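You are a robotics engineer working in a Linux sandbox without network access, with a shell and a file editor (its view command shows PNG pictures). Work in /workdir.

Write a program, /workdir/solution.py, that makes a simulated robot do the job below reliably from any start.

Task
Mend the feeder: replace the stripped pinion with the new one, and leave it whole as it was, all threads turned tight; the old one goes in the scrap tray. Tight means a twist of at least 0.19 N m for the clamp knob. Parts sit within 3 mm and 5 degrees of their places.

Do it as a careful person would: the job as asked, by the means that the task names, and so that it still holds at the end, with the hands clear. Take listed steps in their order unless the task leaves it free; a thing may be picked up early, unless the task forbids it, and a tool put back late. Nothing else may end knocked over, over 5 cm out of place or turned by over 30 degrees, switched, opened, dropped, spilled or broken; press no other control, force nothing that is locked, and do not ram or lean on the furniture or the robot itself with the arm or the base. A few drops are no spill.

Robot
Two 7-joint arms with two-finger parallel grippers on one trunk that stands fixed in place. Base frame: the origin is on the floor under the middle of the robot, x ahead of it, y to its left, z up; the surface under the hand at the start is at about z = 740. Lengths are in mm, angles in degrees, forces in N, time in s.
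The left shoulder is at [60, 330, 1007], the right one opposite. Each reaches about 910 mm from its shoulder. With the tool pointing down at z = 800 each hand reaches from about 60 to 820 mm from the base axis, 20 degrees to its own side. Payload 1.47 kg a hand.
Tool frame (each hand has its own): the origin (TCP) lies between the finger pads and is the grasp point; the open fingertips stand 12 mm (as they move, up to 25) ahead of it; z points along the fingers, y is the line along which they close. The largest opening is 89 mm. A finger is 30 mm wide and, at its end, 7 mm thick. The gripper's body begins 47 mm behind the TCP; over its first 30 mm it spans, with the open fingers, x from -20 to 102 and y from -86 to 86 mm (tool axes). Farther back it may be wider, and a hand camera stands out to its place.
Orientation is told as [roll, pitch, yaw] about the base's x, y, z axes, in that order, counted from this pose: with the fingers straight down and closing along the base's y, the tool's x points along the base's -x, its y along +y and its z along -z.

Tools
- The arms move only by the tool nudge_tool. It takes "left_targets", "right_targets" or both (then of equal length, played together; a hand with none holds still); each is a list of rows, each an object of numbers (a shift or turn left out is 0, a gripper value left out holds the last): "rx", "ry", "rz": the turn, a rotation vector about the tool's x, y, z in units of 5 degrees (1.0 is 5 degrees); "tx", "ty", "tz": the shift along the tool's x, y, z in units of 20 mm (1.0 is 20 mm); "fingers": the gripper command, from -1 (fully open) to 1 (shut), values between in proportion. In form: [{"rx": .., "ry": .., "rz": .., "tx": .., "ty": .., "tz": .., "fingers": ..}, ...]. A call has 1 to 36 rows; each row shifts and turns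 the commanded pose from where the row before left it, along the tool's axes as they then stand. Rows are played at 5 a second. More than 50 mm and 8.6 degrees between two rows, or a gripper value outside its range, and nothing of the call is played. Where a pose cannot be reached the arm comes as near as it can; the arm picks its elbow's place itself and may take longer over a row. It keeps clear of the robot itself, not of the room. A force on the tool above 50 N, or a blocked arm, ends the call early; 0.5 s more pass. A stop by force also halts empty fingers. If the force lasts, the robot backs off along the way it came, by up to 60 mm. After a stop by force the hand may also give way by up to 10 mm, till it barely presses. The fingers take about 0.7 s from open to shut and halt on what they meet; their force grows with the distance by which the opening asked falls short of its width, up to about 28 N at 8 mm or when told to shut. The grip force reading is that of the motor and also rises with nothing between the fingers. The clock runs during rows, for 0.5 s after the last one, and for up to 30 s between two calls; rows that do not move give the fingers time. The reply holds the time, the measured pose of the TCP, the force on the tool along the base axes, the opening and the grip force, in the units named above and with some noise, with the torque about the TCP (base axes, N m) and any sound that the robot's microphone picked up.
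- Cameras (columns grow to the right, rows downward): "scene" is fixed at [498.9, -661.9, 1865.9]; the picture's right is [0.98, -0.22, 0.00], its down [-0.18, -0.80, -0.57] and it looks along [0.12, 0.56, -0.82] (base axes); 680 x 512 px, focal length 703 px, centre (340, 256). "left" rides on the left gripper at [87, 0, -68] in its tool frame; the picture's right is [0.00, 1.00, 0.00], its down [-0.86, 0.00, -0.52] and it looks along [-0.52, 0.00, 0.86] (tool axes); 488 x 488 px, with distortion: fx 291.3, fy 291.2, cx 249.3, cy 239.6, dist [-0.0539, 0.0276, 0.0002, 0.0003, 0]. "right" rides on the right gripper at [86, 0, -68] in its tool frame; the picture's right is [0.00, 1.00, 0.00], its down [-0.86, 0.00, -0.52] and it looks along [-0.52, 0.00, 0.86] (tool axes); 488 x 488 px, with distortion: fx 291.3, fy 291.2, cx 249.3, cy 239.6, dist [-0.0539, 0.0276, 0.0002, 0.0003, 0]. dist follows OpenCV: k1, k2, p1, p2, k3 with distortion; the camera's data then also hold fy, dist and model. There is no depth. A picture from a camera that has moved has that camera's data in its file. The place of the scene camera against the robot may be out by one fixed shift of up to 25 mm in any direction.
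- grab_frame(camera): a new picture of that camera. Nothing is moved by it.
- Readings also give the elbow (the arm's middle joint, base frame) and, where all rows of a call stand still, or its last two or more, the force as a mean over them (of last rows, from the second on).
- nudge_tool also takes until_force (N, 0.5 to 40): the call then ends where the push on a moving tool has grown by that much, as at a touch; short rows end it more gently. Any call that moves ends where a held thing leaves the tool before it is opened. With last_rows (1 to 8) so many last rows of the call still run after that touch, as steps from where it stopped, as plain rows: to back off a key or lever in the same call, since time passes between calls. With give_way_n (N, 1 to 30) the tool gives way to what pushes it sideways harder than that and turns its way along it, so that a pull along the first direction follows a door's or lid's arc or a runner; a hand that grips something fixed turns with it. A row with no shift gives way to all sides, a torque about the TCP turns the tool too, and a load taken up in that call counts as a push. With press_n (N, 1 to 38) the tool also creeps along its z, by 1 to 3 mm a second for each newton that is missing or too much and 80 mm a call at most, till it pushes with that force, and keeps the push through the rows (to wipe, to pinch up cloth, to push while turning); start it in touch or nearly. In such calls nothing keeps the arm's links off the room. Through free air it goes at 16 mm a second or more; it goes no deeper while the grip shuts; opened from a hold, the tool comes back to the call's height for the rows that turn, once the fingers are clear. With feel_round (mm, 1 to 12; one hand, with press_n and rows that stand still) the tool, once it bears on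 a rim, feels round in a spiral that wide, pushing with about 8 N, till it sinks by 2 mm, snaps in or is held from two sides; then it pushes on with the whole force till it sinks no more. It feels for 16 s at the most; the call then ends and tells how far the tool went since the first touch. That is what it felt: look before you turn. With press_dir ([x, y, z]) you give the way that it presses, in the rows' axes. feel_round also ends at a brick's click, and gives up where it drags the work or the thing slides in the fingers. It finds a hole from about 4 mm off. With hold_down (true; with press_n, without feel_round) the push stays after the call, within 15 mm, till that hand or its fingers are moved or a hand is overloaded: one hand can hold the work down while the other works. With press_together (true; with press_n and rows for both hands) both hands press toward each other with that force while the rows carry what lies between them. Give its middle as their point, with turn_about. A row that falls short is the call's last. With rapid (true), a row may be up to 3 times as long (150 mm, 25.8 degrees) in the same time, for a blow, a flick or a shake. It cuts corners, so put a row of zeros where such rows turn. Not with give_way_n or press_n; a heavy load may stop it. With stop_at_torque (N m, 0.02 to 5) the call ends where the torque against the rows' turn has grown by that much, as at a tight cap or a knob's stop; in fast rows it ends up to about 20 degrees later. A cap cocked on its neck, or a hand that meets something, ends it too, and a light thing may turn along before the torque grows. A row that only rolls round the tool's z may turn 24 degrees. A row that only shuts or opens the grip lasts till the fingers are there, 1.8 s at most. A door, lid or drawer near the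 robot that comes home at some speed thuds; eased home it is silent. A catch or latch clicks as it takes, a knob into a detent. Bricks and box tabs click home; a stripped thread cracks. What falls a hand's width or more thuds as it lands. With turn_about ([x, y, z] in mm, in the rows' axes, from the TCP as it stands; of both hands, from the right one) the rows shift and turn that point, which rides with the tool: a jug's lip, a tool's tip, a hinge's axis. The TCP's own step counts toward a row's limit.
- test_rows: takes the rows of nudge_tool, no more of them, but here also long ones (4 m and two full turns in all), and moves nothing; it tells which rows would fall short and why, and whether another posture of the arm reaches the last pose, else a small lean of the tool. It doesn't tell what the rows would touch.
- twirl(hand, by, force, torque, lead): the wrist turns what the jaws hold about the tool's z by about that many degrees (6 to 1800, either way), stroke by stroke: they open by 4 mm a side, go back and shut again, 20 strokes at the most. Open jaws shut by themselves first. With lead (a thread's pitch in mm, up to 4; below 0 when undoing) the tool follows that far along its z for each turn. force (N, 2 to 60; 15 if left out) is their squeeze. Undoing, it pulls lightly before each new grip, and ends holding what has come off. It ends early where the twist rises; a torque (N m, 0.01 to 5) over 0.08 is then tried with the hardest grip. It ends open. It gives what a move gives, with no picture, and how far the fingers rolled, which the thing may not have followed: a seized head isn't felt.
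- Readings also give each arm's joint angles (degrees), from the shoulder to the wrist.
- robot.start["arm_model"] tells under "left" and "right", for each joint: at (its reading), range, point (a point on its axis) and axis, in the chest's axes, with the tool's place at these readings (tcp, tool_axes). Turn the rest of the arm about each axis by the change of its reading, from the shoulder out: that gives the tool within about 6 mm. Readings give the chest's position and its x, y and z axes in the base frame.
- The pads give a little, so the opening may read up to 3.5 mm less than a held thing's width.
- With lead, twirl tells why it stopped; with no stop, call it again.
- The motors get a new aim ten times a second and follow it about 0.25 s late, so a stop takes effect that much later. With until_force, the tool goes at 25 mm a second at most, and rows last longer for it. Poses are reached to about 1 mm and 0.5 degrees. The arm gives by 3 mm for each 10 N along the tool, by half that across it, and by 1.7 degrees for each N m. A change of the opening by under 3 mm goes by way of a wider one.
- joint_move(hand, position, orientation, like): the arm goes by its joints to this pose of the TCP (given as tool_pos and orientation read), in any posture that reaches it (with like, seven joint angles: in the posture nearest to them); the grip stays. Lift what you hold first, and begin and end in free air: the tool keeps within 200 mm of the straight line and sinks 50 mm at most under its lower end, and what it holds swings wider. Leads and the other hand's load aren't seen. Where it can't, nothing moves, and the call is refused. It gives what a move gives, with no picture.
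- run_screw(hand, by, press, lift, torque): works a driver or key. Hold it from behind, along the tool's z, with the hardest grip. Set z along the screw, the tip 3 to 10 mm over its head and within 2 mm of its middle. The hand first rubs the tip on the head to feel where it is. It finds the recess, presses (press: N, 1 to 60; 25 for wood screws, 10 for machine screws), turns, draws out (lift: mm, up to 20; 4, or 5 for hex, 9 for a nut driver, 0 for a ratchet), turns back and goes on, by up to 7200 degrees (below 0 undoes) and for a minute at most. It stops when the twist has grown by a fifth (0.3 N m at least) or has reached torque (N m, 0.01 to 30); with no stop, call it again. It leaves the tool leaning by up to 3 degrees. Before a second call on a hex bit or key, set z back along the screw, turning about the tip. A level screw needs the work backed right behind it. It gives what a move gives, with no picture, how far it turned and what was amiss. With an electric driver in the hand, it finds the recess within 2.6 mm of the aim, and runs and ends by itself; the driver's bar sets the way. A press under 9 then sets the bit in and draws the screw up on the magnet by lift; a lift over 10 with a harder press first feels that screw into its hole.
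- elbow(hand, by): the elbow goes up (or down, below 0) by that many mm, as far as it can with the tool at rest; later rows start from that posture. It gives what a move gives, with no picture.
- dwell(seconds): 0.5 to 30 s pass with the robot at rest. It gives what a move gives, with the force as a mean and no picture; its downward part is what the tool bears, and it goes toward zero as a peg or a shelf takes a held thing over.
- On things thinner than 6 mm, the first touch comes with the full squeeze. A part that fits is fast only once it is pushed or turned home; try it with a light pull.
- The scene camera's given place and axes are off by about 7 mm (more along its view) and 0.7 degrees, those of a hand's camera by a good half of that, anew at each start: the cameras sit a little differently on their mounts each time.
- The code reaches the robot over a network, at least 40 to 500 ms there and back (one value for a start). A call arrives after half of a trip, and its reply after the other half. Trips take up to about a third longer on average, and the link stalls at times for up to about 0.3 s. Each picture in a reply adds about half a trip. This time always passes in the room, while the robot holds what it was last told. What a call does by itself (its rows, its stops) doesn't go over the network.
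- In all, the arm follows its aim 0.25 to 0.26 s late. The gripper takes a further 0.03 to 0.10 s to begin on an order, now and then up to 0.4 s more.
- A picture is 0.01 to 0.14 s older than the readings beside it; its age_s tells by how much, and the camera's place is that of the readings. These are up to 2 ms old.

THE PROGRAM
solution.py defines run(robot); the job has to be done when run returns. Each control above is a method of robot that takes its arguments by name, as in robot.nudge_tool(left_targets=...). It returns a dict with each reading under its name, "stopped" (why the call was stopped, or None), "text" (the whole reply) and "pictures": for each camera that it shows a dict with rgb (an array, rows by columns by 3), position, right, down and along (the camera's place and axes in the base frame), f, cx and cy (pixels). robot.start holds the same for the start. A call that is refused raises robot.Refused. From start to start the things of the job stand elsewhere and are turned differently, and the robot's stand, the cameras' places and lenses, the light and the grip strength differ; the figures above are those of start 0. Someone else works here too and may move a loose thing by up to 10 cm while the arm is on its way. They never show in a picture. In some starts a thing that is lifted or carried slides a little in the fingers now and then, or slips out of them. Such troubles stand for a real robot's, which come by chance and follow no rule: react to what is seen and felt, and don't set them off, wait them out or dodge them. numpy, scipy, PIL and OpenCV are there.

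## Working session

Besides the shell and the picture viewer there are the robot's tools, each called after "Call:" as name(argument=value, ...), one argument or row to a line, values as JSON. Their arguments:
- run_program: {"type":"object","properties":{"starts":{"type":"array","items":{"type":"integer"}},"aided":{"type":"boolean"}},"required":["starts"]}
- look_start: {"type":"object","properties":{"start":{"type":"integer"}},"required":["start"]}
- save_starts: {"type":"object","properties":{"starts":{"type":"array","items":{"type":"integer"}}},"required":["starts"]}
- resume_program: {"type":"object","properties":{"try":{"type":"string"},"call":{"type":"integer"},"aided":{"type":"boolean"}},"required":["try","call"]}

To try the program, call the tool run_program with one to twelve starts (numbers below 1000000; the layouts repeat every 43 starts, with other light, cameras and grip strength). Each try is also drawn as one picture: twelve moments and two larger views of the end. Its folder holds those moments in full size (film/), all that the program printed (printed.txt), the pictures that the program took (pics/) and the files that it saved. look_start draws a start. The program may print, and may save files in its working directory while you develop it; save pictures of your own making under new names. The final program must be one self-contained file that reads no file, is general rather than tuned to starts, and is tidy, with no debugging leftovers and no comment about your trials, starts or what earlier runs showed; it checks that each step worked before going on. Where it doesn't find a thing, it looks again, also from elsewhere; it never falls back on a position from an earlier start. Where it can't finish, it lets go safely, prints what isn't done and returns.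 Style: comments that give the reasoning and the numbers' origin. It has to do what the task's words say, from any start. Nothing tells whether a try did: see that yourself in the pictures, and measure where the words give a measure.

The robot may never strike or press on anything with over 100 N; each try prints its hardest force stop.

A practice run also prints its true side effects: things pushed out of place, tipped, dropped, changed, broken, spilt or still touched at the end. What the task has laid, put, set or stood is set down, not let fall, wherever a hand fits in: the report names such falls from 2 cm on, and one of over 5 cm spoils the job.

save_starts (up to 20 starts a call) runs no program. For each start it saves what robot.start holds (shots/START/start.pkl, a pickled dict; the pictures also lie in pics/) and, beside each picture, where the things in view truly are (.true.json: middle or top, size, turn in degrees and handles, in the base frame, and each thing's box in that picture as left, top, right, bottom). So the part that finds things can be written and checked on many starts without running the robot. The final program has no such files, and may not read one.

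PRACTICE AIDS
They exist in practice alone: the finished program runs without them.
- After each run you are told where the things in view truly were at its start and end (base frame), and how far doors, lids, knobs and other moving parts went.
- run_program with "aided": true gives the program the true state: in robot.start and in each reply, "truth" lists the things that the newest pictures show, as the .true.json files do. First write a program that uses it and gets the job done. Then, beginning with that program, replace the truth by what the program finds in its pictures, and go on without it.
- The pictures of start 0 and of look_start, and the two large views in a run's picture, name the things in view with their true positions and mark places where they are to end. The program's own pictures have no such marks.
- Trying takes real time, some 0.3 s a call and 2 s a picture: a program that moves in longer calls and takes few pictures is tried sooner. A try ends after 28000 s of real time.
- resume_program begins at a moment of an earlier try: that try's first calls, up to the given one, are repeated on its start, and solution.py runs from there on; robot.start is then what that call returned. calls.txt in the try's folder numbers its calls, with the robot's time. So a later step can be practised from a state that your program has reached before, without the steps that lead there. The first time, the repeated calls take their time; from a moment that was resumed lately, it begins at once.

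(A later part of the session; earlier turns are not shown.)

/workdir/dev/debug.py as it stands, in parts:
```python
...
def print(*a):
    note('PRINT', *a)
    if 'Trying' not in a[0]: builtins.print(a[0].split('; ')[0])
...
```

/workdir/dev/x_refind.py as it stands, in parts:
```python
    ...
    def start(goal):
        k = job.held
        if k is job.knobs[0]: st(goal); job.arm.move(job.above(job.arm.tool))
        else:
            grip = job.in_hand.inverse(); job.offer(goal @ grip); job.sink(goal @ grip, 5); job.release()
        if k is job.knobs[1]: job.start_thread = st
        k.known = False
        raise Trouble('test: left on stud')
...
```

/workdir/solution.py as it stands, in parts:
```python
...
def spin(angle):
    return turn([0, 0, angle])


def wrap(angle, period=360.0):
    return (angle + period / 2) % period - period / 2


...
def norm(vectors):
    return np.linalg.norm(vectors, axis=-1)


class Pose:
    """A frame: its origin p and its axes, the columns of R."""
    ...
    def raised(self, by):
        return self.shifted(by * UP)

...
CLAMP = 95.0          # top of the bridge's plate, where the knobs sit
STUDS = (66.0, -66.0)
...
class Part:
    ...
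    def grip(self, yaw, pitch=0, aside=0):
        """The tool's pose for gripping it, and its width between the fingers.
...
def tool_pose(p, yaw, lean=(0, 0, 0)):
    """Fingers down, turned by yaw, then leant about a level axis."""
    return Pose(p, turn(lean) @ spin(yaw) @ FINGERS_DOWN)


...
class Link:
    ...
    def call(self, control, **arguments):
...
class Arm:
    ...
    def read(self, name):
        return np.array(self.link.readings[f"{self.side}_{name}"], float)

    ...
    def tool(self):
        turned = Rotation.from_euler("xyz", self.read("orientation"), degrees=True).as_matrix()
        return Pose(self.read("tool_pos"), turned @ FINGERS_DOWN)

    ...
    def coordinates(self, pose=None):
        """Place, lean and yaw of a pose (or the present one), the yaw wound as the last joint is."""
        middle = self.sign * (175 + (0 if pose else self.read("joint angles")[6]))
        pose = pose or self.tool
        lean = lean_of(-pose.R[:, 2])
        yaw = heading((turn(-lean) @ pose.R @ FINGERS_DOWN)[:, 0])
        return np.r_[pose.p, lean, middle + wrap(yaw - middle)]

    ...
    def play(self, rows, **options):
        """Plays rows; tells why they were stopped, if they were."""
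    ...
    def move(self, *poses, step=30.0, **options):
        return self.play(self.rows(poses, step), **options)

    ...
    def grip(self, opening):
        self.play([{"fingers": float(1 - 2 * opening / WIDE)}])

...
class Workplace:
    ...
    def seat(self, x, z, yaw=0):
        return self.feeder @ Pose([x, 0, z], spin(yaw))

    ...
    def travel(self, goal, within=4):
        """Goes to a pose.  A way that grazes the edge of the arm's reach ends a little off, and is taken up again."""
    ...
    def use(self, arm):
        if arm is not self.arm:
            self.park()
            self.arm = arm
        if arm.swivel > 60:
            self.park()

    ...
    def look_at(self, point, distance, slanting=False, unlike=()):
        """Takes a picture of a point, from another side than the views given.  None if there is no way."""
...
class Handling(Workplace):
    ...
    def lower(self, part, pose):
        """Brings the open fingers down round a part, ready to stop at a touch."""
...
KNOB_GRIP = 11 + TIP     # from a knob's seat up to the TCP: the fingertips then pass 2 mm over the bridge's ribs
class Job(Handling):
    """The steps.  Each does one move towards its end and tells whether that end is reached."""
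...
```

Call:
run_program(
  starts=[112,113,114,115,116,117,118,119,120,121,122,123],
  aided=false,
)

```text
start 112: the program ran to its end; ended at 1094 s after 266 calls; force stops 0; side effects: none; picture: runs/034_start112/film.png
truly, at the start (base frame, mm): new pinion middle [716.0, -121.0, 753.0], turned -21.0 degrees; gear bridge middle [655.0, 0.0, 836.0], turned -90.0 degrees; clamp knob middle [655.0, 66.0, 843.0], turned -90.0 degrees; clamp knob middle [655.0, -66.0, 843.0], turned -90.0 degrees; stripped pinion middle [655.0, 30.0, 811.0], turned -90.0 degrees; scrap tray top [552.0, -172.0, 744.0], turned -121.0 degrees; scrap tray middle [552.0, -172.0, 755.0], turned -121.0 degrees
truly, at the end (base frame, mm): new pinion middle [655.0, 30.0, 811.0], turned -30.0 degrees; gear bridge middle [655.0, 1.0, 836.0], turned -90.0 degrees; clamp knob middle [655.0, 66.0, 843.0], turned -123.0 degrees; clamp knob middle [655.0, -66.0, 843.0], turned -27.0 degrees; stripped pinion middle [551.0, -173.0, 757.0], turned -90.0 degrees; scrap tray top [552.0, -172.0, 744.0], turned -121.0 degrees; yellow relay middle [605.0, 395.0, 753.0], turned -84.0 degrees; terminal block middle [605.0, 455.0, 751.0], turned -94.0 degrees; terminal block middle [605.0, 510.0, 751.0], turned -85.0 degrees; scrap tray middle [552.0, -172.0, 755.0], turned -121.0 degrees
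The feeder is mended.

start 113: the program ran to its end; ended at 1152 s after 307 calls; force stops 0; side effects: none; picture: runs/034_start113/film.png
truly, at the start (base frame, mm): new pinion middle [757.0, 92.0, 753.0], turned -178.0 degrees; gear bridge middle [655.0, 50.0, 836.0], turned -90.0 degrees; clamp knob middle [655.0, 116.0, 843.0], turned -90.0 degrees; clamp knob middle [655.0, -16.0, 843.0], turned -90.0 degrees; stripped pinion middle [655.0, 80.0, 811.0], turned -90.0 degrees; scrap tray top [524.0, -107.0, 744.0], turned -90.0 degrees; scrap tray middle [524.0, -107.0, 755.0], turned -90.0 degrees; yellow relay middle [605.0, 445.0, 753.0], turned -84.0 degrees; pad packet middle [725.0, 310.0, 751.0], turned -100.0 degrees
truly, at the end (base frame, mm): new pinion middle [655.0, 80.0, 811.0], turned -150.0 degrees; gear bridge middle [656.0, 50.0, 836.0], turned -90.0 degrees; clamp knob middle [655.0, 116.0, 843.0], turned -125.0 degrees; clamp knob middle [655.0, -16.0, 843.0], turned -24.0 degrees; stripped pinion middle [525.0, -107.0, 757.0], turned -90.0 degrees; scrap tray top [524.0, -107.0, 744.0], turned -90.0 degrees; yellow relay middle [605.0, 445.0, 753.0], turned -84.0 degrees; terminal block middle [605.0, 505.0, 751.0], turned -94.0 degrees; terminal block middle [605.0, 560.0, 751.0], turned -85.0 degrees
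Trying again: the new pinion is no longer where it was.
The feeder is mended.

start 114: the program ran to its end; ended at 1141 s after 306 calls; force stops 0; side effects: none; picture: runs/034_start114/film.png
truly, at the start (base frame, mm): new pinion middle [601.0, 164.0, 753.0], turned 35.0 degrees; gear bridge middle [655.0, 50.0, 836.0], turned -90.0 degrees; clamp knob middle [655.0, 116.0, 843.0], turned -90.0 degrees; clamp knob middle [655.0, -16.0, 843.0], turned -90.0 degrees; stripped pinion middle [655.0, 80.0, 811.0], turned -90.0 degrees; scrap tray top [654.0, -187.0, 744.0], turned -94.0 degrees
truly, at the end (base frame, mm): new pinion middle [655.0, 80.0, 811.0], turned 30.0 degrees; gear bridge middle [655.0, 49.0, 836.0], turned -90.0 degrees; clamp knob middle [655.0, 116.0, 843.0], turned -129.0 degrees; clamp knob middle [655.0, -16.0, 843.0], turned -23.0 degrees; stripped pinion middle [654.0, -188.0, 757.0], turned -90.0 degrees; scrap tray top [654.0, -187.0, 744.0], turned -94.0 degrees; yellow relay middle [605.0, 445.0, 753.0], turned -84.0 degrees; terminal block middle [605.0, 505.0, 751.0], turned -94.0 degrees; terminal block middle [605.0, 560.0, 751.0], turned -85.0 degrees
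The feeder is mended.

start 115: the program ran to its end; ended at 1118 s after 295 calls; force stops 0; side effects: none; picture: runs/034_start115/film.png
truly, at the start (base frame, mm): new pinion middle [680.0, 56.0, 753.0], turned -5.0 degrees; gear bridge middle [605.0, 0.0, 836.0], turned -90.0 degrees; clamp knob middle [605.0, 66.0, 843.0], turned -90.0 degrees; clamp knob middle [605.0, -66.0, 843.0], turned -90.0 degrees; stripped pinion middle [605.0, 30.0, 811.0], turned -90.0 degrees; scrap tray top [561.0, -204.0, 744.0], turned -123.0 degrees; scrap tray middle [561.0, -204.0, 755.0], turned -123.0 degrees
truly, at the end (base frame, mm): new pinion middle [605.0, 30.0, 811.0], turned 30.0 degrees; gear bridge middle [606.0, -1.0, 836.0], turned -90.0 degrees; clamp knob middle [605.0, 66.0, 843.0], turned -129.0 degrees; clamp knob middle [605.0, -66.0, 843.0], turned -54.0 degrees; stripped pinion middle [562.0, -205.0, 757.0], turned -90.0 degrees; scrap tray top [561.0, -204.0, 744.0], turned -123.0 degrees; yellow relay middle [555.0, 395.0, 753.0], turned -84.0 degrees; terminal block middle [555.0, 455.0, 751.0], turned -94.0 degrees; terminal block middle [555.0, 510.0, 751.0], turned -85.0 degrees; scrap tray middle [561.0, -204.0, 755.0], turned -123.0 degrees; clip packet middle [635.0, -460.0, 751.0], turned -1.0 degrees
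The feeder is mended.

start 116: the program ran to its end; ended at 1159 s after 296 calls; force stops 0; side effects: none; picture: runs/034_start116/film.png
truly, at the start (base frame, mm): new pinion middle [679.0, 107.0, 753.0], turned -145.0 degrees; gear bridge middle [605.0, 100.0, 836.0], turned -90.0 degrees; clamp knob middle [605.0, 166.0, 843.0], turned -90.0 degrees; clamp knob middle [605.0, 34.0, 843.0], turned -90.0 degrees; stripped pinion middle [605.0, 130.0, 811.0], turned -90.0 degrees; scrap tray top [469.0, -34.0, 744.0], turned -99.0 degrees; scrap tray middle [469.0, -34.0, 755.0], turned -99.0 degrees; yellow relay middle [555.0, 495.0, 753.0], turned -84.0 degrees
truly, at the end (base frame, mm): new pinion middle [605.0, 130.0, 811.0], turned -150.0 degrees; gear bridge middle [605.0, 100.0, 836.0], turned -90.0 degrees; clamp knob middle [605.0, 166.0, 843.0], turned -126.0 degrees; clamp knob middle [605.0, 34.0, 843.0], turned -130.0 degrees; stripped pinion middle [468.0, -34.0, 757.0], turned -90.0 degrees; scrap tray top [469.0, -34.0, 744.0], turned -99.0 degrees; yellow relay middle [555.0, 495.0, 753.0], turned -84.0 degrees; terminal block middle [555.0, 555.0, 751.0], turned -94.0 degrees; terminal block middle [555.0, 610.0, 751.0], turned -85.0 degrees; clip packet middle [635.0, -360.0, 751.0], turned -1.0 degrees
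The feeder is mended.

start 117: the program ran to its end; ended at 1087 s after 289 calls; force stops 0; side effects: none; picture: runs/034_start117/film.png
truly, at the start (base frame, mm): new pinion middle [502.0, 113.0, 753.0], turned 20.0 degrees; gear bridge middle [655.0, 50.0, 836.0], turned -90.0 degrees; clamp knob middle [655.0, 116.0, 843.0], turned -90.0 degrees; clamp knob middle [655.0, -16.0, 843.0], turned -90.0 degrees; stripped pinion middle [655.0, 80.0, 811.0], turned -90.0 degrees; scrap tray top [591.0, -150.0, 744.0], turned -108.0 degrees; scrap tray middle [591.0, -150.0, 755.0], turned -108.0 degrees
truly, at the end (base frame, mm): new pinion middle [655.0, 80.0, 811.0], turned 30.0 degrees; gear bridge middle [656.0, 50.0, 836.0], turned -90.0 degrees; clamp knob middle [655.0, 116.0, 843.0], turned -120.0 degrees; clamp knob middle [655.0, -16.0, 843.0], turned -24.0 degrees; stripped pinion middle [591.0, -149.0, 757.0], turned -90.0 degrees; scrap tray top [591.0, -150.0, 744.0], turned -108.0 degrees; yellow relay middle [605.0, 445.0, 753.0], turned -84.0 degrees; terminal block middle [605.0, 505.0, 751.0], turned -94.0 degrees; terminal block middle [605.0, 560.0, 751.0], turned -85.0 degrees
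The feeder is mended.

start 118: the program ran to its end; ended at 1078 s after 271 calls; force stops 0; side effects: none; picture: runs/034_start118/film.png
truly, at the start (base frame, mm): new pinion middle [666.0, 167.0, 753.0], turned 124.0 degrees; gear bridge middle [605.0, 0.0, 836.0], turned -90.0 degrees; clamp knob middle [605.0, 66.0, 843.0], turned -90.0 degrees; clamp knob middle [605.0, -66.0, 843.0], turned -90.0 degrees; stripped pinion middle [605.0, 30.0, 811.0], turned -90.0 degrees; scrap tray top [513.0, -198.0, 744.0], turned -106.0 degrees; scrap tray middle [513.0, -198.0, 755.0], turned -106.0 degrees
truly, at the end (base frame, mm): new pinion middle [605.0, 30.0, 811.0], turned 150.0 degrees; gear bridge middle [606.0, 0.0, 836.0], turned -90.0 degrees; clamp knob middle [605.0, 66.0, 843.0], turned -125.0 degrees; clamp knob middle [605.0, -66.0, 843.0], turned -56.0 degrees; stripped pinion middle [514.0, -198.0, 757.0], turned -90.0 degrees; scrap tray top [513.0, -198.0, 744.0], turned -106.0 degrees; yellow relay middle [555.0, 395.0, 753.0], turned -84.0 degrees; terminal block middle [555.0, 455.0, 751.0], turned -94.0 degrees; terminal block middle [555.0, 510.0, 751.0], turned -85.0 degrees; scrap tray middle [513.0, -198.0, 755.0], turned -106.0 degrees; clip packet middle [635.0, -460.0, 751.0], turned -1.0 degrees
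The feeder is mended.

start 119: the program ran to its end; ended at 1096 s after 286 calls; force stops 0; side effects: none; picture: runs/034_start119/film.png
truly, at the start (base frame, mm): new pinion middle [469.0, 55.0, 753.0], turned -18.0 degrees; gear bridge middle [655.0, -50.0, 836.0], turned -90.0 degrees; clamp knob middle [655.0, 16.0, 843.0], turned -90.0 degrees; clamp knob middle [655.0, -116.0, 843.0], turned -90.0 degrees; stripped pinion middle [655.0, -20.0, 811.0], turned -90.0 degrees; scrap tray top [695.0, -252.0, 744.0], turned -64.0 degrees; scrap tray middle [695.0, -252.0, 755.0], turned -64.0 degrees; clip packet middle [685.0, -510.0, 751.0], turned -1.0 degrees
truly, at the end (base frame, mm): new pinion middle [655.0, -20.0, 811.0], turned -30.0 degrees; gear bridge middle [655.0, -49.0, 836.0], turned -91.0 degrees; clamp knob middle [655.0, 16.0, 843.0], turned -122.0 degrees; clamp knob middle [655.0, -116.0, 843.0], turned -22.0 degrees; stripped pinion middle [695.0, -252.0, 757.0], turned -90.0 degrees; scrap tray top [695.0, -252.0, 744.0], turned -64.0 degrees; terminal block middle [605.0, 405.0, 751.0], turned -94.0 degrees; yellow relay middle [605.0, 345.0, 753.0], turned -84.0 degrees; terminal block middle [605.0, 460.0, 751.0], turned -85.0 degrees
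The feeder is mended.

start 120: the program ran to its end; ended at 1115 s after 305 calls; force stops 0; side effects: none; picture: runs/034_start120/film.png
truly, at the start (base frame, mm): new pinion middle [699.0, -127.0, 753.0], turned 103.0 degrees; gear bridge middle [655.0, 0.0, 836.0], turned -90.0 degrees; clamp knob middle [655.0, 66.0, 843.0], turned -90.0 degrees; clamp knob middle [655.0, -66.0, 843.0], turned -90.0 degrees; stripped pinion middle [655.0, 30.0, 811.0], turned -90.0 degrees; scrap tray top [520.0, -174.0, 744.0], turned -114.0 degrees; scrap tray middle [520.0, -174.0, 755.0], turned -114.0 degrees
truly, at the end (base frame, mm): new pinion middle [655.0, 30.0, 811.0], turned 90.0 degrees; gear bridge middle [655.0, 0.0, 836.0], turned -90.0 degrees; clamp knob middle [655.0, 66.0, 843.0], turned -122.0 degrees; clamp knob middle [655.0, -66.0, 843.0], turned -19.0 degrees; stripped pinion middle [521.0, -174.0, 757.0], turned -90.0 degrees; scrap tray top [520.0, -174.0, 744.0], turned -114.0 degrees; yellow relay middle [605.0, 395.0, 753.0], turned -84.0 degrees; terminal block middle [605.0, 455.0, 751.0], turned -94.0 degrees; scrap tray middle [520.0, -174.0, 755.0], turned -114.0 degrees; terminal block middle [605.0, 510.0, 751.0], turned -85.0 degrees
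Trying again: a part slipped out of the fingers.
The feeder is mended.

start 121: the program ran to its end; ended at 1119 s after 261 calls; force stops 0; side effects: none; picture: runs/034_start121/film.png
truly, at the start (base frame, mm): new pinion middle [534.0, 113.0, 753.0], turned -20.0 degrees; gear bridge middle [655.0, 50.0, 836.0], turned -90.0 degrees; clamp knob middle [655.0, 116.0, 843.0], turned -90.0 degrees; clamp knob middle [655.0, -16.0, 843.0], turned -90.0 degrees; stripped pinion middle [655.0, 80.0, 811.0], turned -90.0 degrees; scrap tray top [595.0, -125.0, 744.0], turned -69.0 degrees; scrap tray middle [595.0, -125.0, 755.0], turned -69.0 degrees; yellow relay middle [605.0, 445.0, 753.0], turned -84.0 degrees; pad packet middle [725.0, 310.0, 751.0], turned -100.0 degrees; terminal block middle [605.0, 505.0, 751.0], turned -94.0 degrees
truly, at the end (base frame, mm): new pinion middle [655.0, 81.0, 811.0], turned -30.0 degrees; gear bridge middle [655.0, 50.0, 836.0], turned -90.0 degrees; clamp knob middle [655.0, 116.0, 843.0], turned -123.0 degrees; clamp knob middle [655.0, -16.0, 843.0], turned -23.0 degrees; stripped pinion middle [595.0, -125.0, 757.0], turned -90.0 degrees; scrap tray top [595.0, -125.0, 744.0], turned -69.0 degrees; yellow relay middle [605.0, 445.0, 753.0], turned -84.0 degrees; terminal block middle [605.0, 505.0, 751.0], turned -94.0 degrees; terminal block middle [605.0, 560.0, 751.0], turned -85.0 degrees
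The feeder is mended.

start 122: the program ran to its end; ended at 1194 s after 310 calls; force stops 0; side effects: none; picture: runs/034_start122/film.png
truly, at the start (base frame, mm): new pinion middle [756.0, 11.0, 753.0], turned -14.0 degrees; gear bridge middle [605.0, 100.0, 836.0], turned -90.0 degrees; clamp knob middle [605.0, 166.0, 843.0], turned -90.0 degrees; clamp knob middle [605.0, 34.0, 843.0], turned -90.0 degrees; stripped pinion middle [605.0, 130.0, 811.0], turned -90.0 degrees; scrap tray top [652.0, -103.0, 744.0], turned -75.0 degrees
truly, at the end (base frame, mm): gear bridge middle [606.0, 100.0, 836.0], turned -90.0 degrees; clamp knob middle [605.0, 34.0, 843.0], turned -126.0 degrees; stripped pinion middle [651.0, -101.0, 757.0], turned -59.0 degrees; scrap tray top [652.0, -103.0, 744.0], turned -75.0 degrees; yellow relay middle [555.0, 495.0, 753.0], turned -84.0 degrees; terminal block middle [555.0, 555.0, 751.0], turned -94.0 degrees; terminal block middle [555.0, 610.0, 751.0], turned -85.0 degrees; clip packet middle [635.0, -360.0, 751.0], turned -1.0 degrees
The feeder is mended.

start 123: the program ran to its end; ended at 1060 s after 265 calls; force stops 0; side effects: none; picture: runs/034_start123/film.png
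truly, at the start (base frame, mm): new pinion middle [588.0, 168.0, 753.0], turned 121.0 degrees; gear bridge middle [605.0, 0.0, 836.0], turned -90.0 degrees; clamp knob middle [605.0, 66.0, 843.0], turned -90.0 degrees; clamp knob middle [605.0, -66.0, 843.0], turned -90.0 degrees; stripped pinion middle [605.0, 30.0, 811.0], turned -90.0 degrees; scrap tray top [644.0, -243.0, 744.0], turned -112.0 degrees; yellow relay middle [555.0, 395.0, 753.0], turned -84.0 degrees; scrap tray middle [644.0, -243.0, 755.0], turned -112.0 degrees; pad packet middle [675.0, 260.0, 751.0], turned -100.0 degrees; terminal block middle [555.0, 455.0, 751.0], turned -94.0 degrees; terminal block middle [555.0, 510.0, 751.0], turned -85.0 degrees
truly, at the end (base frame, mm): new pinion middle [605.0, 30.0, 811.0], turned 90.0 degrees; gear bridge middle [605.0, 0.0, 836.0], turned -90.0 degrees; clamp knob middle [605.0, 66.0, 843.0], turned -128.0 degrees; clamp knob middle [605.0, -66.0, 843.0], turned -57.0 degrees; stripped pinion middle [645.0, -243.0, 757.0], turned -90.0 degrees; scrap tray top [644.0, -243.0, 744.0], turned -112.0 degrees; yellow relay middle [555.0, 395.0, 753.0], turned -84.0 degrees; terminal block middle [555.0, 455.0, 751.0], turned -94.0 degrees; terminal block middle [555.0, 510.0, 751.0], turned -85.0 degrees; clip packet middle [635.0, -460.0, 751.0], turned -1.0 degrees
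The feeder is mended.
```

```bash
cd /workdir && python3 - <<'E'
import cv2,numpy as np,glob
fs=sorted(glob.glob('runs/034_start122/pics/*.png'))[-5:]
print(fs)
f=cv2.imread('runs/034_start122/film.png')[600:,54:586]
ims=[cv2.resize(cv2.imread(x),(400,400)) for x in (fs[0],fs[-2],fs[-1])]
cv2.imwrite('dev/m1.png',np.hstack([f]+ims))
E
```

```text
['runs/034_start122/pics/299_left.png', 'runs/034_start122/pics/304_left.png', 'runs/034_start122/pics/312_left.png', 'runs/034_start122/pics/344_left.png', 'runs/034_start122/pics/348_left.png']
```

View /workdir/dev/m1.png

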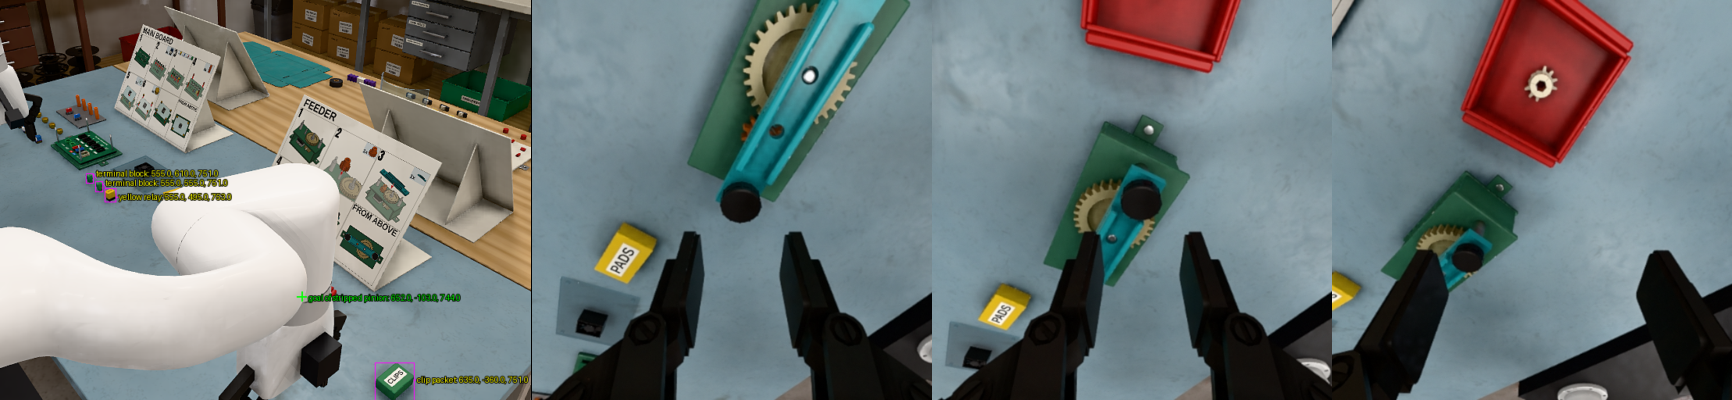

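Call:
run_program(
  starts=[124,125,126,127,128,129,130,131,132,133,134,135],
  aided=false,
)

```text
start 124: the program ran to its end; ended at 1099 s after 252 calls; force stops 0; side effects: none; picture: runs/035_start124/film.png
truly, at the start (base frame, mm): new pinion middle [704.0, 84.0, 753.0], turned 173.0 degrees; gear bridge middle [605.0, 0.0, 836.0], turned -90.0 degrees; clamp knob middle [605.0, 66.0, 843.0], turned -90.0 degrees; clamp knob middle [605.0, -66.0, 843.0], turned -90.0 degrees; stripped pinion middle [605.0, 30.0, 811.0], turned -90.0 degrees; scrap tray top [520.0, -214.0, 744.0], turned -62.0 degrees; yellow relay middle [555.0, 395.0, 753.0], turned -84.0 degrees; scrap tray middle [520.0, -214.0, 755.0], turned -62.0 degrees; pad packet middle [675.0, 260.0, 751.0], turned -100.0 degrees; terminal block middle [555.0, 455.0, 751.0], turned -94.0 degrees
truly, at the end (base frame, mm): gear bridge middle [605.0, 0.0, 836.0], turned -90.0 degrees; clamp knob middle [605.0, -66.0, 843.0], turned -54.0 degrees; stripped pinion middle [520.0, -213.0, 757.0], turned -90.0 degrees; scrap tray top [520.0, -214.0, 744.0], turned -62.0 degrees; yellow relay middle [555.0, 395.0, 753.0], turned -84.0 degrees; terminal block middle [555.0, 455.0, 751.0], turned -94.0 degrees; terminal block middle [555.0, 510.0, 751.0], turned -85.0 degrees; scrap tray middle [520.0, -214.0, 755.0], turned -62.0 degrees; clip packet middle [635.0, -460.0, 751.0], turned -1.0 degrees
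The feeder is mended.

start 125: the program ran to its end; ended at 1105 s after 277 calls; force stops 0; side effects: none; picture: runs/035_start125/film.png
truly, at the start (base frame, mm): new pinion middle [512.0, -13.0, 753.0], turned -152.0 degrees; gear bridge middle [655.0, 0.0, 836.0], turned -90.0 degrees; clamp knob middle [655.0, 66.0, 843.0], turned -90.0 degrees; clamp knob middle [655.0, -66.0, 843.0], turned -90.0 degrees; stripped pinion middle [655.0, 30.0, 811.0], turned -90.0 degrees; scrap tray top [563.0, -213.0, 744.0], turned -94.0 degrees; scrap tray middle [563.0, -213.0, 755.0], turned -94.0 degrees; yellow relay middle [605.0, 395.0, 753.0], turned -84.0 degrees; pad packet middle [725.0, 260.0, 751.0], turned -100.0 degrees; terminal block middle [605.0, 455.0, 751.0], turned -94.0 degrees
truly, at the end (base frame, mm): new pinion middle [655.0, 30.0, 811.0], turned -150.0 degrees; gear bridge middle [656.0, 0.0, 836.0], turned -90.0 degrees; clamp knob middle [655.0, 66.0, 843.0], turned -123.0 degrees; clamp knob middle [655.0, -66.0, 843.0], turned -21.0 degrees; stripped pinion middle [564.0, -213.0, 757.0], turned -90.0 degrees; scrap tray top [563.0, -213.0, 744.0], turned -94.0 degrees; scrap tray middle [563.0, -213.0, 755.0], turned -94.0 degrees
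The feeder is mended.

start 126: the program ran to its end; ended at 1103 s after 298 calls; force stops 0; side effects: none; picture: runs/035_start126/film.png
truly, at the start (base frame, mm): new pinion middle [566.0, 223.0, 753.0], turned 22.0 degrees; gear bridge middle [605.0, 0.0, 836.0], turned -90.0 degrees; clamp knob middle [605.0, 66.0, 843.0], turned -90.0 degrees; clamp knob middle [605.0, -66.0, 843.0], turned -90.0 degrees; stripped pinion middle [605.0, 30.0, 811.0], turned -90.0 degrees; scrap tray top [515.0, -211.0, 744.0], turned -61.0 degrees; scrap tray middle [515.0, -211.0, 755.0], turned -61.0 degrees; yellow relay middle [555.0, 395.0, 753.0], turned -84.0 degrees; pad packet middle [675.0, 260.0, 751.0], turned -100.0 degrees; terminal block middle [555.0, 455.0, 751.0], turned -94.0 degrees; terminal block middle [555.0, 510.0, 751.0], turned -85.0 degrees
truly, at the end (base frame, mm): new pinion middle [605.0, 30.0, 811.0], turned 30.0 degrees; gear bridge middle [606.0, 0.0, 836.0], turned -90.0 degrees; clamp knob middle [605.0, 66.0, 843.0], turned -124.0 degrees; clamp knob middle [605.0, -66.0, 843.0], turned -53.0 degrees; stripped pinion middle [515.0, -211.0, 757.0], turned -90.0 degrees; scrap tray top [515.0, -211.0, 744.0], turned -61.0 degrees; yellow relay middle [555.0, 395.0, 753.0], turned -84.0 degrees; terminal block middle [555.0, 455.0, 751.0], turned -94.0 degrees; scrap tray middle [515.0, -211.0, 755.0], turned -61.0 degrees; clip packet middle [635.0, -460.0, 751.0], turned -1.0 degrees
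The feeder is mended.

start 127: the program ran to its end; ended at 1123 s after 300 calls; force stops 0; side effects: none; picture: runs/035_start127/film.png
truly, at the start (base frame, mm): new pinion middle [584.0, 262.0, 753.0], turned -34.0 degrees; gear bridge middle [605.0, 100.0, 836.0], turned -90.0 degrees; clamp knob middle [605.0, 166.0, 843.0], turned -90.0 degrees; clamp knob middle [605.0, 34.0, 843.0], turned -90.0 degrees; stripped pinion middle [605.0, 130.0, 811.0], turned -90.0 degrees; scrap tray top [503.0, -55.0, 744.0], turned -79.0 degrees; scrap tray middle [503.0, -55.0, 755.0], turned -79.0 degrees; yellow relay middle [555.0, 495.0, 753.0], turned -84.0 degrees
truly, at the end (base frame, mm): new pinion middle [605.0, 130.0, 811.0], turned -30.0 degrees; gear bridge middle [605.0, 100.0, 836.0], turned -90.0 degrees; clamp knob middle [605.0, 166.0, 843.0], turned -125.0 degrees; clamp knob middle [605.0, 34.0, 843.0], turned -126.0 degrees; stripped pinion middle [502.0, -56.0, 757.0], turned -90.0 degrees; scrap tray top [503.0, -55.0, 744.0], turned -79.0 degrees; yellow relay middle [555.0, 495.0, 753.0], turned -84.0 degrees; terminal block middle [555.0, 555.0, 751.0], turned -94.0 degrees; terminal block middle [555.0, 610.0, 751.0], turned -85.0 degrees; clip packet middle [635.0, -360.0, 751.0], turned -1.0 degrees
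The feeder is mended.

start 128: the program ran to its end; ended at 1145 s after 294 calls; force stops 0; side effects: none; picture: runs/035_start128/film.png
truly, at the start (base frame, mm): new pinion middle [555.0, 166.0, 753.0], turned -57.0 degrees; gear bridge middle [655.0, 50.0, 836.0], turned -90.0 degrees; clamp knob middle [655.0, 116.0, 843.0], turned -90.0 degrees; clamp knob middle [655.0, -16.0, 843.0], turned -90.0 degrees; stripped pinion middle [655.0, 80.0, 811.0], turned -90.0 degrees; scrap tray top [633.0, -166.0, 744.0], turned -58.0 degrees; scrap tray middle [633.0, -166.0, 755.0], turned -58.0 degrees; yellow relay middle [605.0, 445.0, 753.0], turned -84.0 degrees
truly, at the end (base frame, mm): new pinion middle [655.0, 80.0, 811.0], turned -30.0 degrees; gear bridge middle [655.0, 49.0, 836.0], turned -90.0 degrees; clamp knob middle [655.0, 116.0, 843.0], turned -125.0 degrees; clamp knob middle [655.0, -16.0, 843.0], turned -18.0 degrees; stripped pinion middle [622.0, -201.0, 757.0], turned -138.0 degrees; scrap tray top [633.0, -166.0, 744.0], turned -58.0 degrees
Trying again: a part slipped out of the fingers.
The feeder is mended.

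start 129: the program ran to its end; ended at 1038 s after 265 calls; force stops 0; side effects: none; picture: runs/035_start129/film.png
truly, at the start (base frame, mm): new pinion middle [538.0, 52.0, 753.0], turned 97.0 degrees; gear bridge middle [655.0, 50.0, 836.0], turned -90.0 degrees; clamp knob middle [655.0, 116.0, 843.0], turned -90.0 degrees; clamp knob middle [655.0, -16.0, 843.0], turned -90.0 degrees; stripped pinion middle [655.0, 80.0, 811.0], turned -90.0 degrees; scrap tray top [579.0, -123.0, 744.0], turned -110.0 degrees; scrap tray middle [579.0, -123.0, 755.0], turned -110.0 degrees; yellow relay middle [605.0, 445.0, 753.0], turned -84.0 degrees
truly, at the end (base frame, mm): new pinion middle [655.0, 80.0, 811.0], turned 90.0 degrees; gear bridge middle [655.0, 50.0, 836.0], turned -90.0 degrees; clamp knob middle [655.0, 116.0, 843.0], turned -125.0 degrees; clamp knob middle [655.0, -16.0, 843.0], turned -23.0 degrees; stripped pinion middle [579.0, -123.0, 757.0], turned -90.0 degrees; scrap tray top [579.0, -123.0, 744.0], turned -110.0 degrees; yellow relay middle [605.0, 445.0, 753.0], turned -84.0 degrees; terminal block middle [605.0, 505.0, 751.0], turned -94.0 degrees; terminal block middle [605.0, 560.0, 751.0], turned -85.0 degrees
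The feeder is mended.

start 130: the program ran to its end; ended at 1264 s after 359 calls; force stops 0; side effects: none; picture: runs/035_start130/film.png
truly, at the start (base frame, mm): new pinion middle [702.0, 166.0, 753.0], turned 166.0 degrees; gear bridge middle [605.0, 0.0, 836.0], turned -90.0 degrees; clamp knob middle [605.0, 66.0, 843.0], turned -90.0 degrees; clamp knob middle [605.0, -66.0, 843.0], turned -90.0 degrees; stripped pinion middle [605.0, 30.0, 811.0], turned -90.0 degrees; scrap tray top [528.0, -205.0, 744.0], turned -84.0 degrees; scrap tray middle [528.0, -205.0, 755.0], turned -84.0 degrees
truly, at the end (base frame, mm): new pinion middle [605.0, 30.0, 811.0], turned 150.0 degrees; gear bridge middle [606.0, -1.0, 836.0], turned -90.0 degrees; clamp knob middle [605.0, 66.0, 843.0], turned -124.0 degrees; clamp knob middle [605.0, -66.0, 843.0], turned -61.0 degrees; stripped pinion middle [529.0, -205.0, 757.0], turned -90.0 degrees; scrap tray top [528.0, -205.0, 744.0], turned -84.0 degrees; yellow relay middle [555.0, 395.0, 753.0], turned -84.0 degrees; terminal block middle [555.0, 455.0, 751.0], turned -94.0 degrees; terminal block middle [555.0, 510.0, 751.0], turned -85.0 degrees; scrap tray middle [528.0, -205.0, 755.0], turned -84.0 degrees; clip packet middle [635.0, -460.0, 751.0], turned -1.0 degrees
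Trying again: a part slipped out of the fingers.
The feeder is mended.

start 131: the program ran to its end; ended at 1228 s after 299 calls; force stops 0; side effects: none; picture: runs/035_start131/film.png
truly, at the start (base frame, mm): new pinion middle [665.0, 141.0, 753.0], turned -47.0 degrees; gear bridge middle [605.0, 0.0, 836.0], turned -90.0 degrees; clamp knob middle [605.0, 66.0, 843.0], turned -90.0 degrees; clamp knob middle [605.0, -66.0, 843.0], turned -90.0 degrees; stripped pinion middle [605.0, 30.0, 811.0], turned -90.0 degrees; scrap tray top [558.0, -190.0, 744.0], turned -56.0 degrees; scrap tray middle [558.0, -190.0, 755.0], turned -56.0 degrees; pad packet middle [675.0, 260.0, 751.0], turned -100.0 degrees; yellow relay middle [555.0, 395.0, 753.0], turned -84.0 degrees
truly, at the end (base frame, mm): new pinion middle [605.0, 30.0, 811.0], turned -30.0 degrees; gear bridge middle [605.0, 0.0, 836.0], turned -90.0 degrees; clamp knob middle [605.0, 66.0, 843.0], turned -125.0 degrees; clamp knob middle [605.0, -66.0, 843.0], turned -53.0 degrees; stripped pinion middle [558.0, -189.0, 757.0], turned -90.0 degrees; scrap tray top [558.0, -190.0, 744.0], turned -56.0 degrees; yellow relay middle [555.0, 395.0, 753.0], turned -84.0 degrees; terminal block middle [555.0, 455.0, 751.0], turned -94.0 degrees; terminal block middle [555.0, 510.0, 751.0], turned -85.0 degrees; scrap tray middle [558.0, -190.0, 755.0], turned -56.0 degrees; clip packet middle [635.0, -460.0, 751.0], turned -1.0 degrees
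The feeder is mended.

start 132: the program ran to its end; ended at 1203 s after 360 calls; force stops 0; side effects: none; picture: runs/035_start132/film.png
truly, at the start (base frame, mm): new pinion middle [729.0, 208.0, 753.0], turned 93.0 degrees; gear bridge middle [605.0, 100.0, 836.0], turned -90.0 degrees; clamp knob middle [605.0, 166.0, 843.0], turned -90.0 degrees; clamp knob middle [605.0, 34.0, 843.0], turned -90.0 degrees; stripped pinion middle [605.0, 130.0, 811.0], turned -90.0 degrees; scrap tray top [600.0, -108.0, 744.0], turned -99.0 degrees; scrap tray middle [600.0, -108.0, 755.0], turned -99.0 degrees; yellow relay middle [555.0, 495.0, 753.0], turned -84.0 degrees; pad packet middle [675.0, 360.0, 751.0], turned -101.0 degrees; terminal block middle [555.0, 555.0, 751.0], turned -94.0 degrees; clip packet middle [635.0, -360.0, 751.0], turned -1.0 degrees; terminal block middle [555.0, 610.0, 751.0], turned -85.0 degrees; fan cover middle [690.0, 545.0, 752.0], turned -88.0 degrees
truly, at the end (base frame, mm): new pinion middle [605.0, 130.0, 811.0], turned 90.0 degrees; gear bridge middle [606.0, 99.0, 836.0], turned -90.0 degrees; clamp knob middle [605.0, 166.0, 843.0], turned -123.0 degrees; clamp knob middle [605.0, 34.0, 843.0], turned -129.0 degrees; stripped pinion middle [601.0, -109.0, 757.0], turned -92.0 degrees; scrap tray top [600.0, -108.0, 744.0], turned -99.0 degrees; yellow relay middle [555.0, 495.0, 753.0], turned -84.0 degrees; terminal block middle [555.0, 555.0, 751.0], turned -94.0 degrees; terminal block middle [555.0, 610.0, 751.0], turned -85.0 degrees; clip packet middle [635.0, -360.0, 751.0], turned -1.0 degrees
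Trying again: a part slipped out of the fingers.
Trying again: a part slipped out of the fingers.
The feeder is mended.

start 133: the program ran to its end; ended at 1074 s after 270 calls; force stops 0; side effects: none; picture: runs/035_start133/film.png
truly, at the start (base frame, mm): new pinion middle [484.0, -90.0, 753.0], turned 30.0 degrees; gear bridge middle [605.0, -100.0, 836.0], turned -90.0 degrees; clamp knob middle [605.0, -34.0, 843.0], turned -90.0 degrees; clamp knob middle [605.0, -166.0, 843.0], turned -90.0 degrees; stripped pinion middle [605.0, -70.0, 811.0], turned -90.0 degrees; scrap tray top [525.0, -242.0, 744.0], turned -58.0 degrees; yellow relay middle [555.0, 295.0, 753.0], turned -84.0 degrees; scrap tray middle [525.0, -242.0, 755.0], turned -58.0 degrees; pad packet middle [675.0, 160.0, 751.0], turned -100.0 degrees; terminal block middle [555.0, 355.0, 751.0], turned -94.0 degrees; terminal block middle [555.0, 410.0, 751.0], turned -85.0 degrees
truly, at the end (base frame, mm): new pinion middle [605.0, -70.0, 811.0], turned 30.0 degrees; gear bridge middle [605.0, -99.0, 836.0], turned -90.0 degrees; clamp knob middle [605.0, -34.0, 843.0], turned -54.0 degrees; clamp knob middle [605.0, -166.0, 843.0], turned -22.0 degrees; stripped pinion middle [526.0, -240.0, 757.0], turned -90.0 degrees; scrap tray top [525.0, -241.0, 744.0], turned -58.0 degrees; terminal block middle [555.0, 410.0, 751.0], turned -85.0 degrees; terminal block middle [555.0, 355.0, 751.0], turned -94.0 degrees; yellow relay middle [555.0, 295.0, 753.0], turned -84.0 degrees; scrap tray middle [525.0, -241.0, 755.0], turned -58.0 degrees
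The feeder is mended.

start 134: the program ran to its end; ended at 1185 s after 325 calls; force stops 0; side effects: none; picture: runs/035_start134/film.png
truly, at the start (base frame, mm): new pinion middle [782.0, 30.0, 753.0], turned 51.0 degrees; gear bridge middle [655.0, -50.0, 836.0], turned -90.0 degrees; clamp knob middle [655.0, 16.0, 843.0], turned -90.0 degrees; clamp knob middle [655.0, -116.0, 843.0], turned -90.0 degrees; stripped pinion middle [655.0, -20.0, 811.0], turned -90.0 degrees; scrap tray top [548.0, -148.0, 744.0], turned -78.0 degrees; yellow relay middle [605.0, 345.0, 753.0], turned -84.0 degrees; pad packet middle [725.0, 210.0, 751.0], turned -101.0 degrees; terminal block middle [605.0, 405.0, 751.0], turned -94.0 degrees; scrap tray middle [548.0, -148.0, 755.0], turned -78.0 degrees
truly, at the end (base frame, mm): new pinion middle [655.0, -20.0, 811.0], turned 30.0 degrees; gear bridge middle [656.0, -50.0, 836.0], turned -90.0 degrees; clamp knob middle [655.0, 16.0, 843.0], turned -122.0 degrees; clamp knob middle [655.0, -116.0, 843.0], turned -23.0 degrees; stripped pinion middle [548.0, -148.0, 757.0], turned -90.0 degrees; scrap tray top [548.0, -148.0, 744.0], turned -78.0 degrees; terminal block middle [605.0, 405.0, 751.0], turned -94.0 degrees; yellow relay middle [605.0, 345.0, 753.0], turned -84.0 degrees; terminal block middle [605.0, 460.0, 751.0], turned -85.0 degrees; scrap tray middle [548.0, -148.0, 755.0], turned -78.0 degrees
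The feeder is mended.

start 135: the program ran to its end; ended at 1071 s after 262 calls; force stops 0; side effects: none; picture: runs/035_start135/film.png
truly, at the start (base frame, mm): new pinion middle [535.0, 44.0, 753.0], turned -84.0 degrees; gear bridge middle [655.0, 0.0, 836.0], turned -90.0 degrees; clamp knob middle [655.0, 66.0, 843.0], turned -90.0 degrees; clamp knob middle [655.0, -66.0, 843.0], turned -90.0 degrees; stripped pinion middle [655.0, 30.0, 811.0], turned -90.0 degrees; scrap tray top [720.0, -227.0, 744.0], turned -122.0 degrees; scrap tray middle [720.0, -227.0, 755.0], turned -122.0 degrees
truly, at the end (base frame, mm): new pinion middle [655.0, 30.0, 811.0], turned -90.0 degrees; gear bridge middle [655.0, 0.0, 836.0], turned -89.0 degrees; clamp knob middle [655.0, 66.0, 843.0], turned -125.0 degrees; clamp knob middle [655.0, -66.0, 843.0], turned -20.0 degrees; stripped pinion middle [722.0, -227.0, 757.0], turned -90.0 degrees; scrap tray top [720.0, -227.0, 744.0], turned -122.0 degrees; yellow relay middle [605.0, 395.0, 753.0], turned -84.0 degrees; terminal block middle [605.0, 455.0, 751.0], turned -94.0 degrees; terminal block middle [605.0, 510.0, 751.0], turned -85.0 degrees
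The feeder is mended.
```

```bash
cd /workdir && python3 - <<'E'
import cv2,numpy as np,glob
fs=sorted(glob.glob('runs/035_start128/pics/*.png'))
f=cv2.imread('runs/035_start128/film.png')[600:,54:586]
cv2.imwrite('dev/m1.png',np.hstack([f,cv2.resize(cv2.imread(fs[-1]),(400,400))]))
E
cat dev/solution_034.py > solution.py; cat >> solution.py <<'E'

def run(robot):
    job = Job(robot); arm = job.arm
    job.feeder = Pose([605, 0, 740], spin(90))
    for x in STUDS:
        pose = tool_pose(job.seat(x, CLAMP).raised(KNOB_GRIP).p, 115 if x > 0 else 125)
        job.travel(pose.raised(50)); arm.grip(39); job.lower(job.knobs[0], pose); arm.grip(0)
        def tq(): return np.mean([job.link.call("dwell", seconds=0.5)["left_ft_torque"][2] for _ in range(4)])
        t0, y0, out = tq(), arm.coordinates()[6], []
        for _ in range(8):
            arm.play([{"rz": 0.15}]); t = tq() - t0
            out.append((round(float(y0 - arm.coordinates()[6]), 1), round(float(t), 2)))
            if abs(t) > 0.25: break
        print("hand turned (deg), twist (N m):", out)
        arm.grip(39); arm.move(arm.tool.raised(50))
    job.look_at(job.feeder([30, 0, 70]), 250, True)
E
```

```text
(no output)
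```

Call:
resume_program(
  try="035_start124",
  call=252,
)

```text
start 124: the program ran to its end; ended at 1234 s after 110 calls; force stops 0; side effects: none; picture: runs/036_start124/film.png
truly, at the start (base frame, mm): new pinion middle [704.0, 84.0, 753.0], turned 173.0 degrees; gear bridge middle [605.0, 0.0, 836.0], turned -90.0 degrees; clamp knob middle [605.0, 66.0, 843.0], turned -90.0 degrees; clamp knob middle [605.0, -66.0, 843.0], turned -90.0 degrees; stripped pinion middle [605.0, 30.0, 811.0], turned -90.0 degrees; scrap tray top [520.0, -214.0, 744.0], turned -62.0 degrees; yellow relay middle [555.0, 395.0, 753.0], turned -84.0 degrees; scrap tray middle [520.0, -214.0, 755.0], turned -62.0 degrees; pad packet middle [675.0, 260.0, 751.0], turned -100.0 degrees; terminal block middle [555.0, 455.0, 751.0], turned -94.0 degrees
truly, at the end (base frame, mm): new pinion middle [605.0, 30.0, 811.0], turned 150.0 degrees; gear bridge middle [605.0, 0.0, 836.0], turned -90.0 degrees; clamp knob middle [605.0, 66.0, 843.0], turned -126.0 degrees; clamp knob middle [605.0, -66.0, 843.0], turned -58.0 degrees; scrap tray middle [520.0, -214.0, 755.0], turned -62.0 degrees; leaflet middle [863.0, 83.0, 873.0], turned -84.0 degrees; pad packet middle [675.0, 260.0, 751.0], turned -100.0 degrees; clip packet middle [635.0, -460.0, 751.0], turned -1.0 degrees
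hand turned (deg), twist (N m): [(0.4, 0.1), (1.3, 0.09), (2.2, 0.06), (2.8, 0.12), (3.7, 0.08), (4.3, 0.02), (5.2, 0.11), (5.7, 0.11)]
hand turned (deg), twist (N m): [(0.3, 0.12), (1.1, 0.09), (2.0, 0.13), (2.5, 0.17), (3.3, 0.15), (4.1, 0.22), (4.9, 0.14), (5.7, 0.17)]
```

```bash
cd /workdir && cp dev/solution_034.py solution.py && cmp solution.py runs/035_start124/solution.py && echo "final file restored"
```

```text
final file restored
```

View /workdir/dev/m1.png

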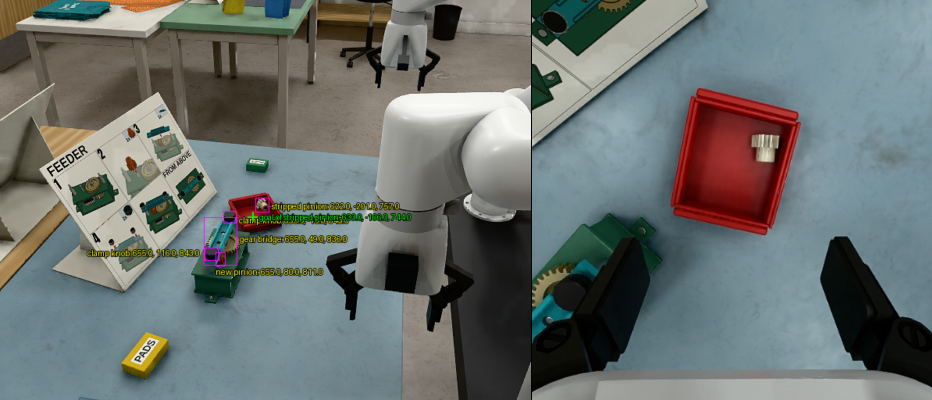

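```bash
cd /workdir && cat dev/solution_034.py > solution.py; cat >> solution.py <<'E'

def run(robot):
    job = Job(robot); arm = job.arm
    job.feeder = Pose([605, 0, 740], spin(90))
    if robot.start["time"] < 10:
        job.arm = job.arms[1]; job.use(arm)
    for x, way in zip(STUDS, (1, -1)):
        seat = job.seat(x, CLAMP)
        pose = tool_pose(seat.raised(KNOB_GRIP).p, 180 if robot.start["time"] < 10 else (178 if x > 0 else 126))
        job.travel(pose.raised(50)); arm.grip(39); job.lower(job.knobs[0], pose); arm.grip(0)
        def yaw():
            T = [t for t in robot.grab_frame(camera="left")["truth"] if "knob" in t["name"]]
            return min(T, key=lambda t: norm(seat.p - t["centre"]))["yaw"]
        y0, k0, out = arm.coordinates()[6], yaw(), []
        for _ in range(14):
            arm.play([{"rz": 0.4 * way}] * 3)
            out.append("%.0f/%.0f/%.2f%s" % (y0 - arm.coordinates()[6], wrap(k0 - yaw()), arm.read("ft_torque")[2], "SOUND" * ("sound" in job.link.readings["text"])))
        print("way", way, "hand/knob/twist:", *out)
        arm.grip(39); arm.move(arm.tool.raised(50))
E
```

```text
(no output)
```

Call:
resume_program(
  try="035_start124",
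  call=252,
  aided=true,
)

```text
start 124: the program ran to its end; ended at 1170 s after 73 calls; force stops 0; side effects: none; picture: runs/037_start124/film.png
truly, at the start (base frame, mm): new pinion middle [704.0, 84.0, 753.0], turned 173.0 degrees; gear bridge middle [605.0, 0.0, 836.0], turned -90.0 degrees; clamp knob middle [605.0, 66.0, 843.0], turned -90.0 degrees; clamp knob middle [605.0, -66.0, 843.0], turned -90.0 degrees; stripped pinion middle [605.0, 30.0, 811.0], turned -90.0 degrees; scrap tray top [520.0, -214.0, 744.0], turned -62.0 degrees; yellow relay middle [555.0, 395.0, 753.0], turned -84.0 degrees; scrap tray middle [520.0, -214.0, 755.0], turned -62.0 degrees; pad packet middle [675.0, 260.0, 751.0], turned -100.0 degrees; terminal block middle [555.0, 455.0, 751.0], turned -94.0 degrees
truly, at the end (base frame, mm): new pinion middle [605.0, 30.0, 811.0], turned 150.0 degrees; gear bridge middle [605.0, 0.0, 836.0], turned -90.0 degrees; clamp knob middle [605.0, -66.0, 843.0], turned 28.0 degrees; stripped pinion middle [520.0, -213.0, 757.0], turned -90.0 degrees; scrap tray top [520.0, -214.0, 744.0], turned -62.0 degrees; scrap tray middle [520.0, -214.0, 755.0], turned -62.0 degrees; leaflet middle [863.0, 83.0, 873.0], turned -84.0 degrees; clip packet middle [635.0, -460.0, 751.0], turned -1.0 degrees
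way 1 hand/knob/twist: 5/0/0.17 11/0/0.19 17/2/0.34 23/6/0.47 29/8/0.37 35/8/0.33 41/8/0.26 48/9/0.16 54/9/0.07 59/9/0.30 65/9/0.41 71/10/0.37 77/10/0.24 84/10/0.27
way -1 hand/knob/twist: -6/-4/-0.32 -12/-10/-0.28 -18/-16/-0.13 -24/-22/-0.07 -30/-28/-0.05 -36/-34/-0.06 -42/-40/-0.05 -48/-46/-0.01 -54/-52/-0.05 -60/-58/-0.04 -66/-64/0.00 -72/-70/-0.02 -78/-76/-0.01 -84/-82/-0.02
```

Call:
resume_program(
  try="035_start124",
  call=1,
  aided=true,
)

```text
start 124: the program ran to its end; ended at 77 s after 74 calls; force stops 0; side effects: none; picture: runs/038_start124/film.png
truly, at the start (base frame, mm): new pinion middle [704.0, 84.0, 753.0], turned 173.0 degrees; gear bridge middle [605.0, 0.0, 836.0], turned -90.0 degrees; clamp knob middle [605.0, 66.0, 843.0], turned -90.0 degrees; clamp knob middle [605.0, -66.0, 843.0], turned -90.0 degrees; stripped pinion middle [605.0, 30.0, 811.0], turned -90.0 degrees; scrap tray top [520.0, -214.0, 744.0], turned -62.0 degrees; yellow relay middle [555.0, 395.0, 753.0], turned -84.0 degrees; scrap tray middle [520.0, -214.0, 755.0], turned -62.0 degrees; pad packet middle [675.0, 260.0, 751.0], turned -100.0 degrees; terminal block middle [555.0, 455.0, 751.0], turned -94.0 degrees
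truly, at the end (base frame, mm): gear bridge middle [605.0, 0.0, 836.0], turned -90.0 degrees; clamp knob middle [605.0, -66.0, 843.0], turned -6.0 degrees; stripped pinion middle [605.0, 30.0, 811.0], turned -90.0 degrees; scrap tray middle [520.0, -214.0, 755.0], turned -62.0 degrees; leaflet middle [863.0, 83.0, 873.0], turned -84.0 degrees; clip packet middle [635.0, -460.0, 751.0], turned -1.0 degrees
way 1 hand/knob/twist: 6/6/0.14 12/12/0.13 18/18/0.17 23/19/0.23 30/20/0.18 36/20/0.17 41/22/0.22 47/27/0.43 53/31/0.49 59/34/0.46 65/35/0.36 72/35/0.27 78/35/0.26 84/35/0.12
way -1 hand/knob/twist: -6/-6/-0.07 -12/-12/-0.03 -18/-18/-0.02 -24/-24/0.01 -30/-30/0.00 -36/-36/-0.02 -42/-42/-0.04 -48/-48/-0.04 -54/-54/-0.04 -60/-60/0.00 -66/-66/-0.02 -72/-72/-0.04 -78/-78/-0.04 -84/-84/-0.04
```

```bash
cd /workdir && cp solution.py dev/twist_test.py; cp dev/solution_034.py solution.py
```

```text
(no output)
```

```bash
cd /workdir && cmp solution.py runs/035_start124/solution.py && echo "final file in place"
```

```text
final file in place
```

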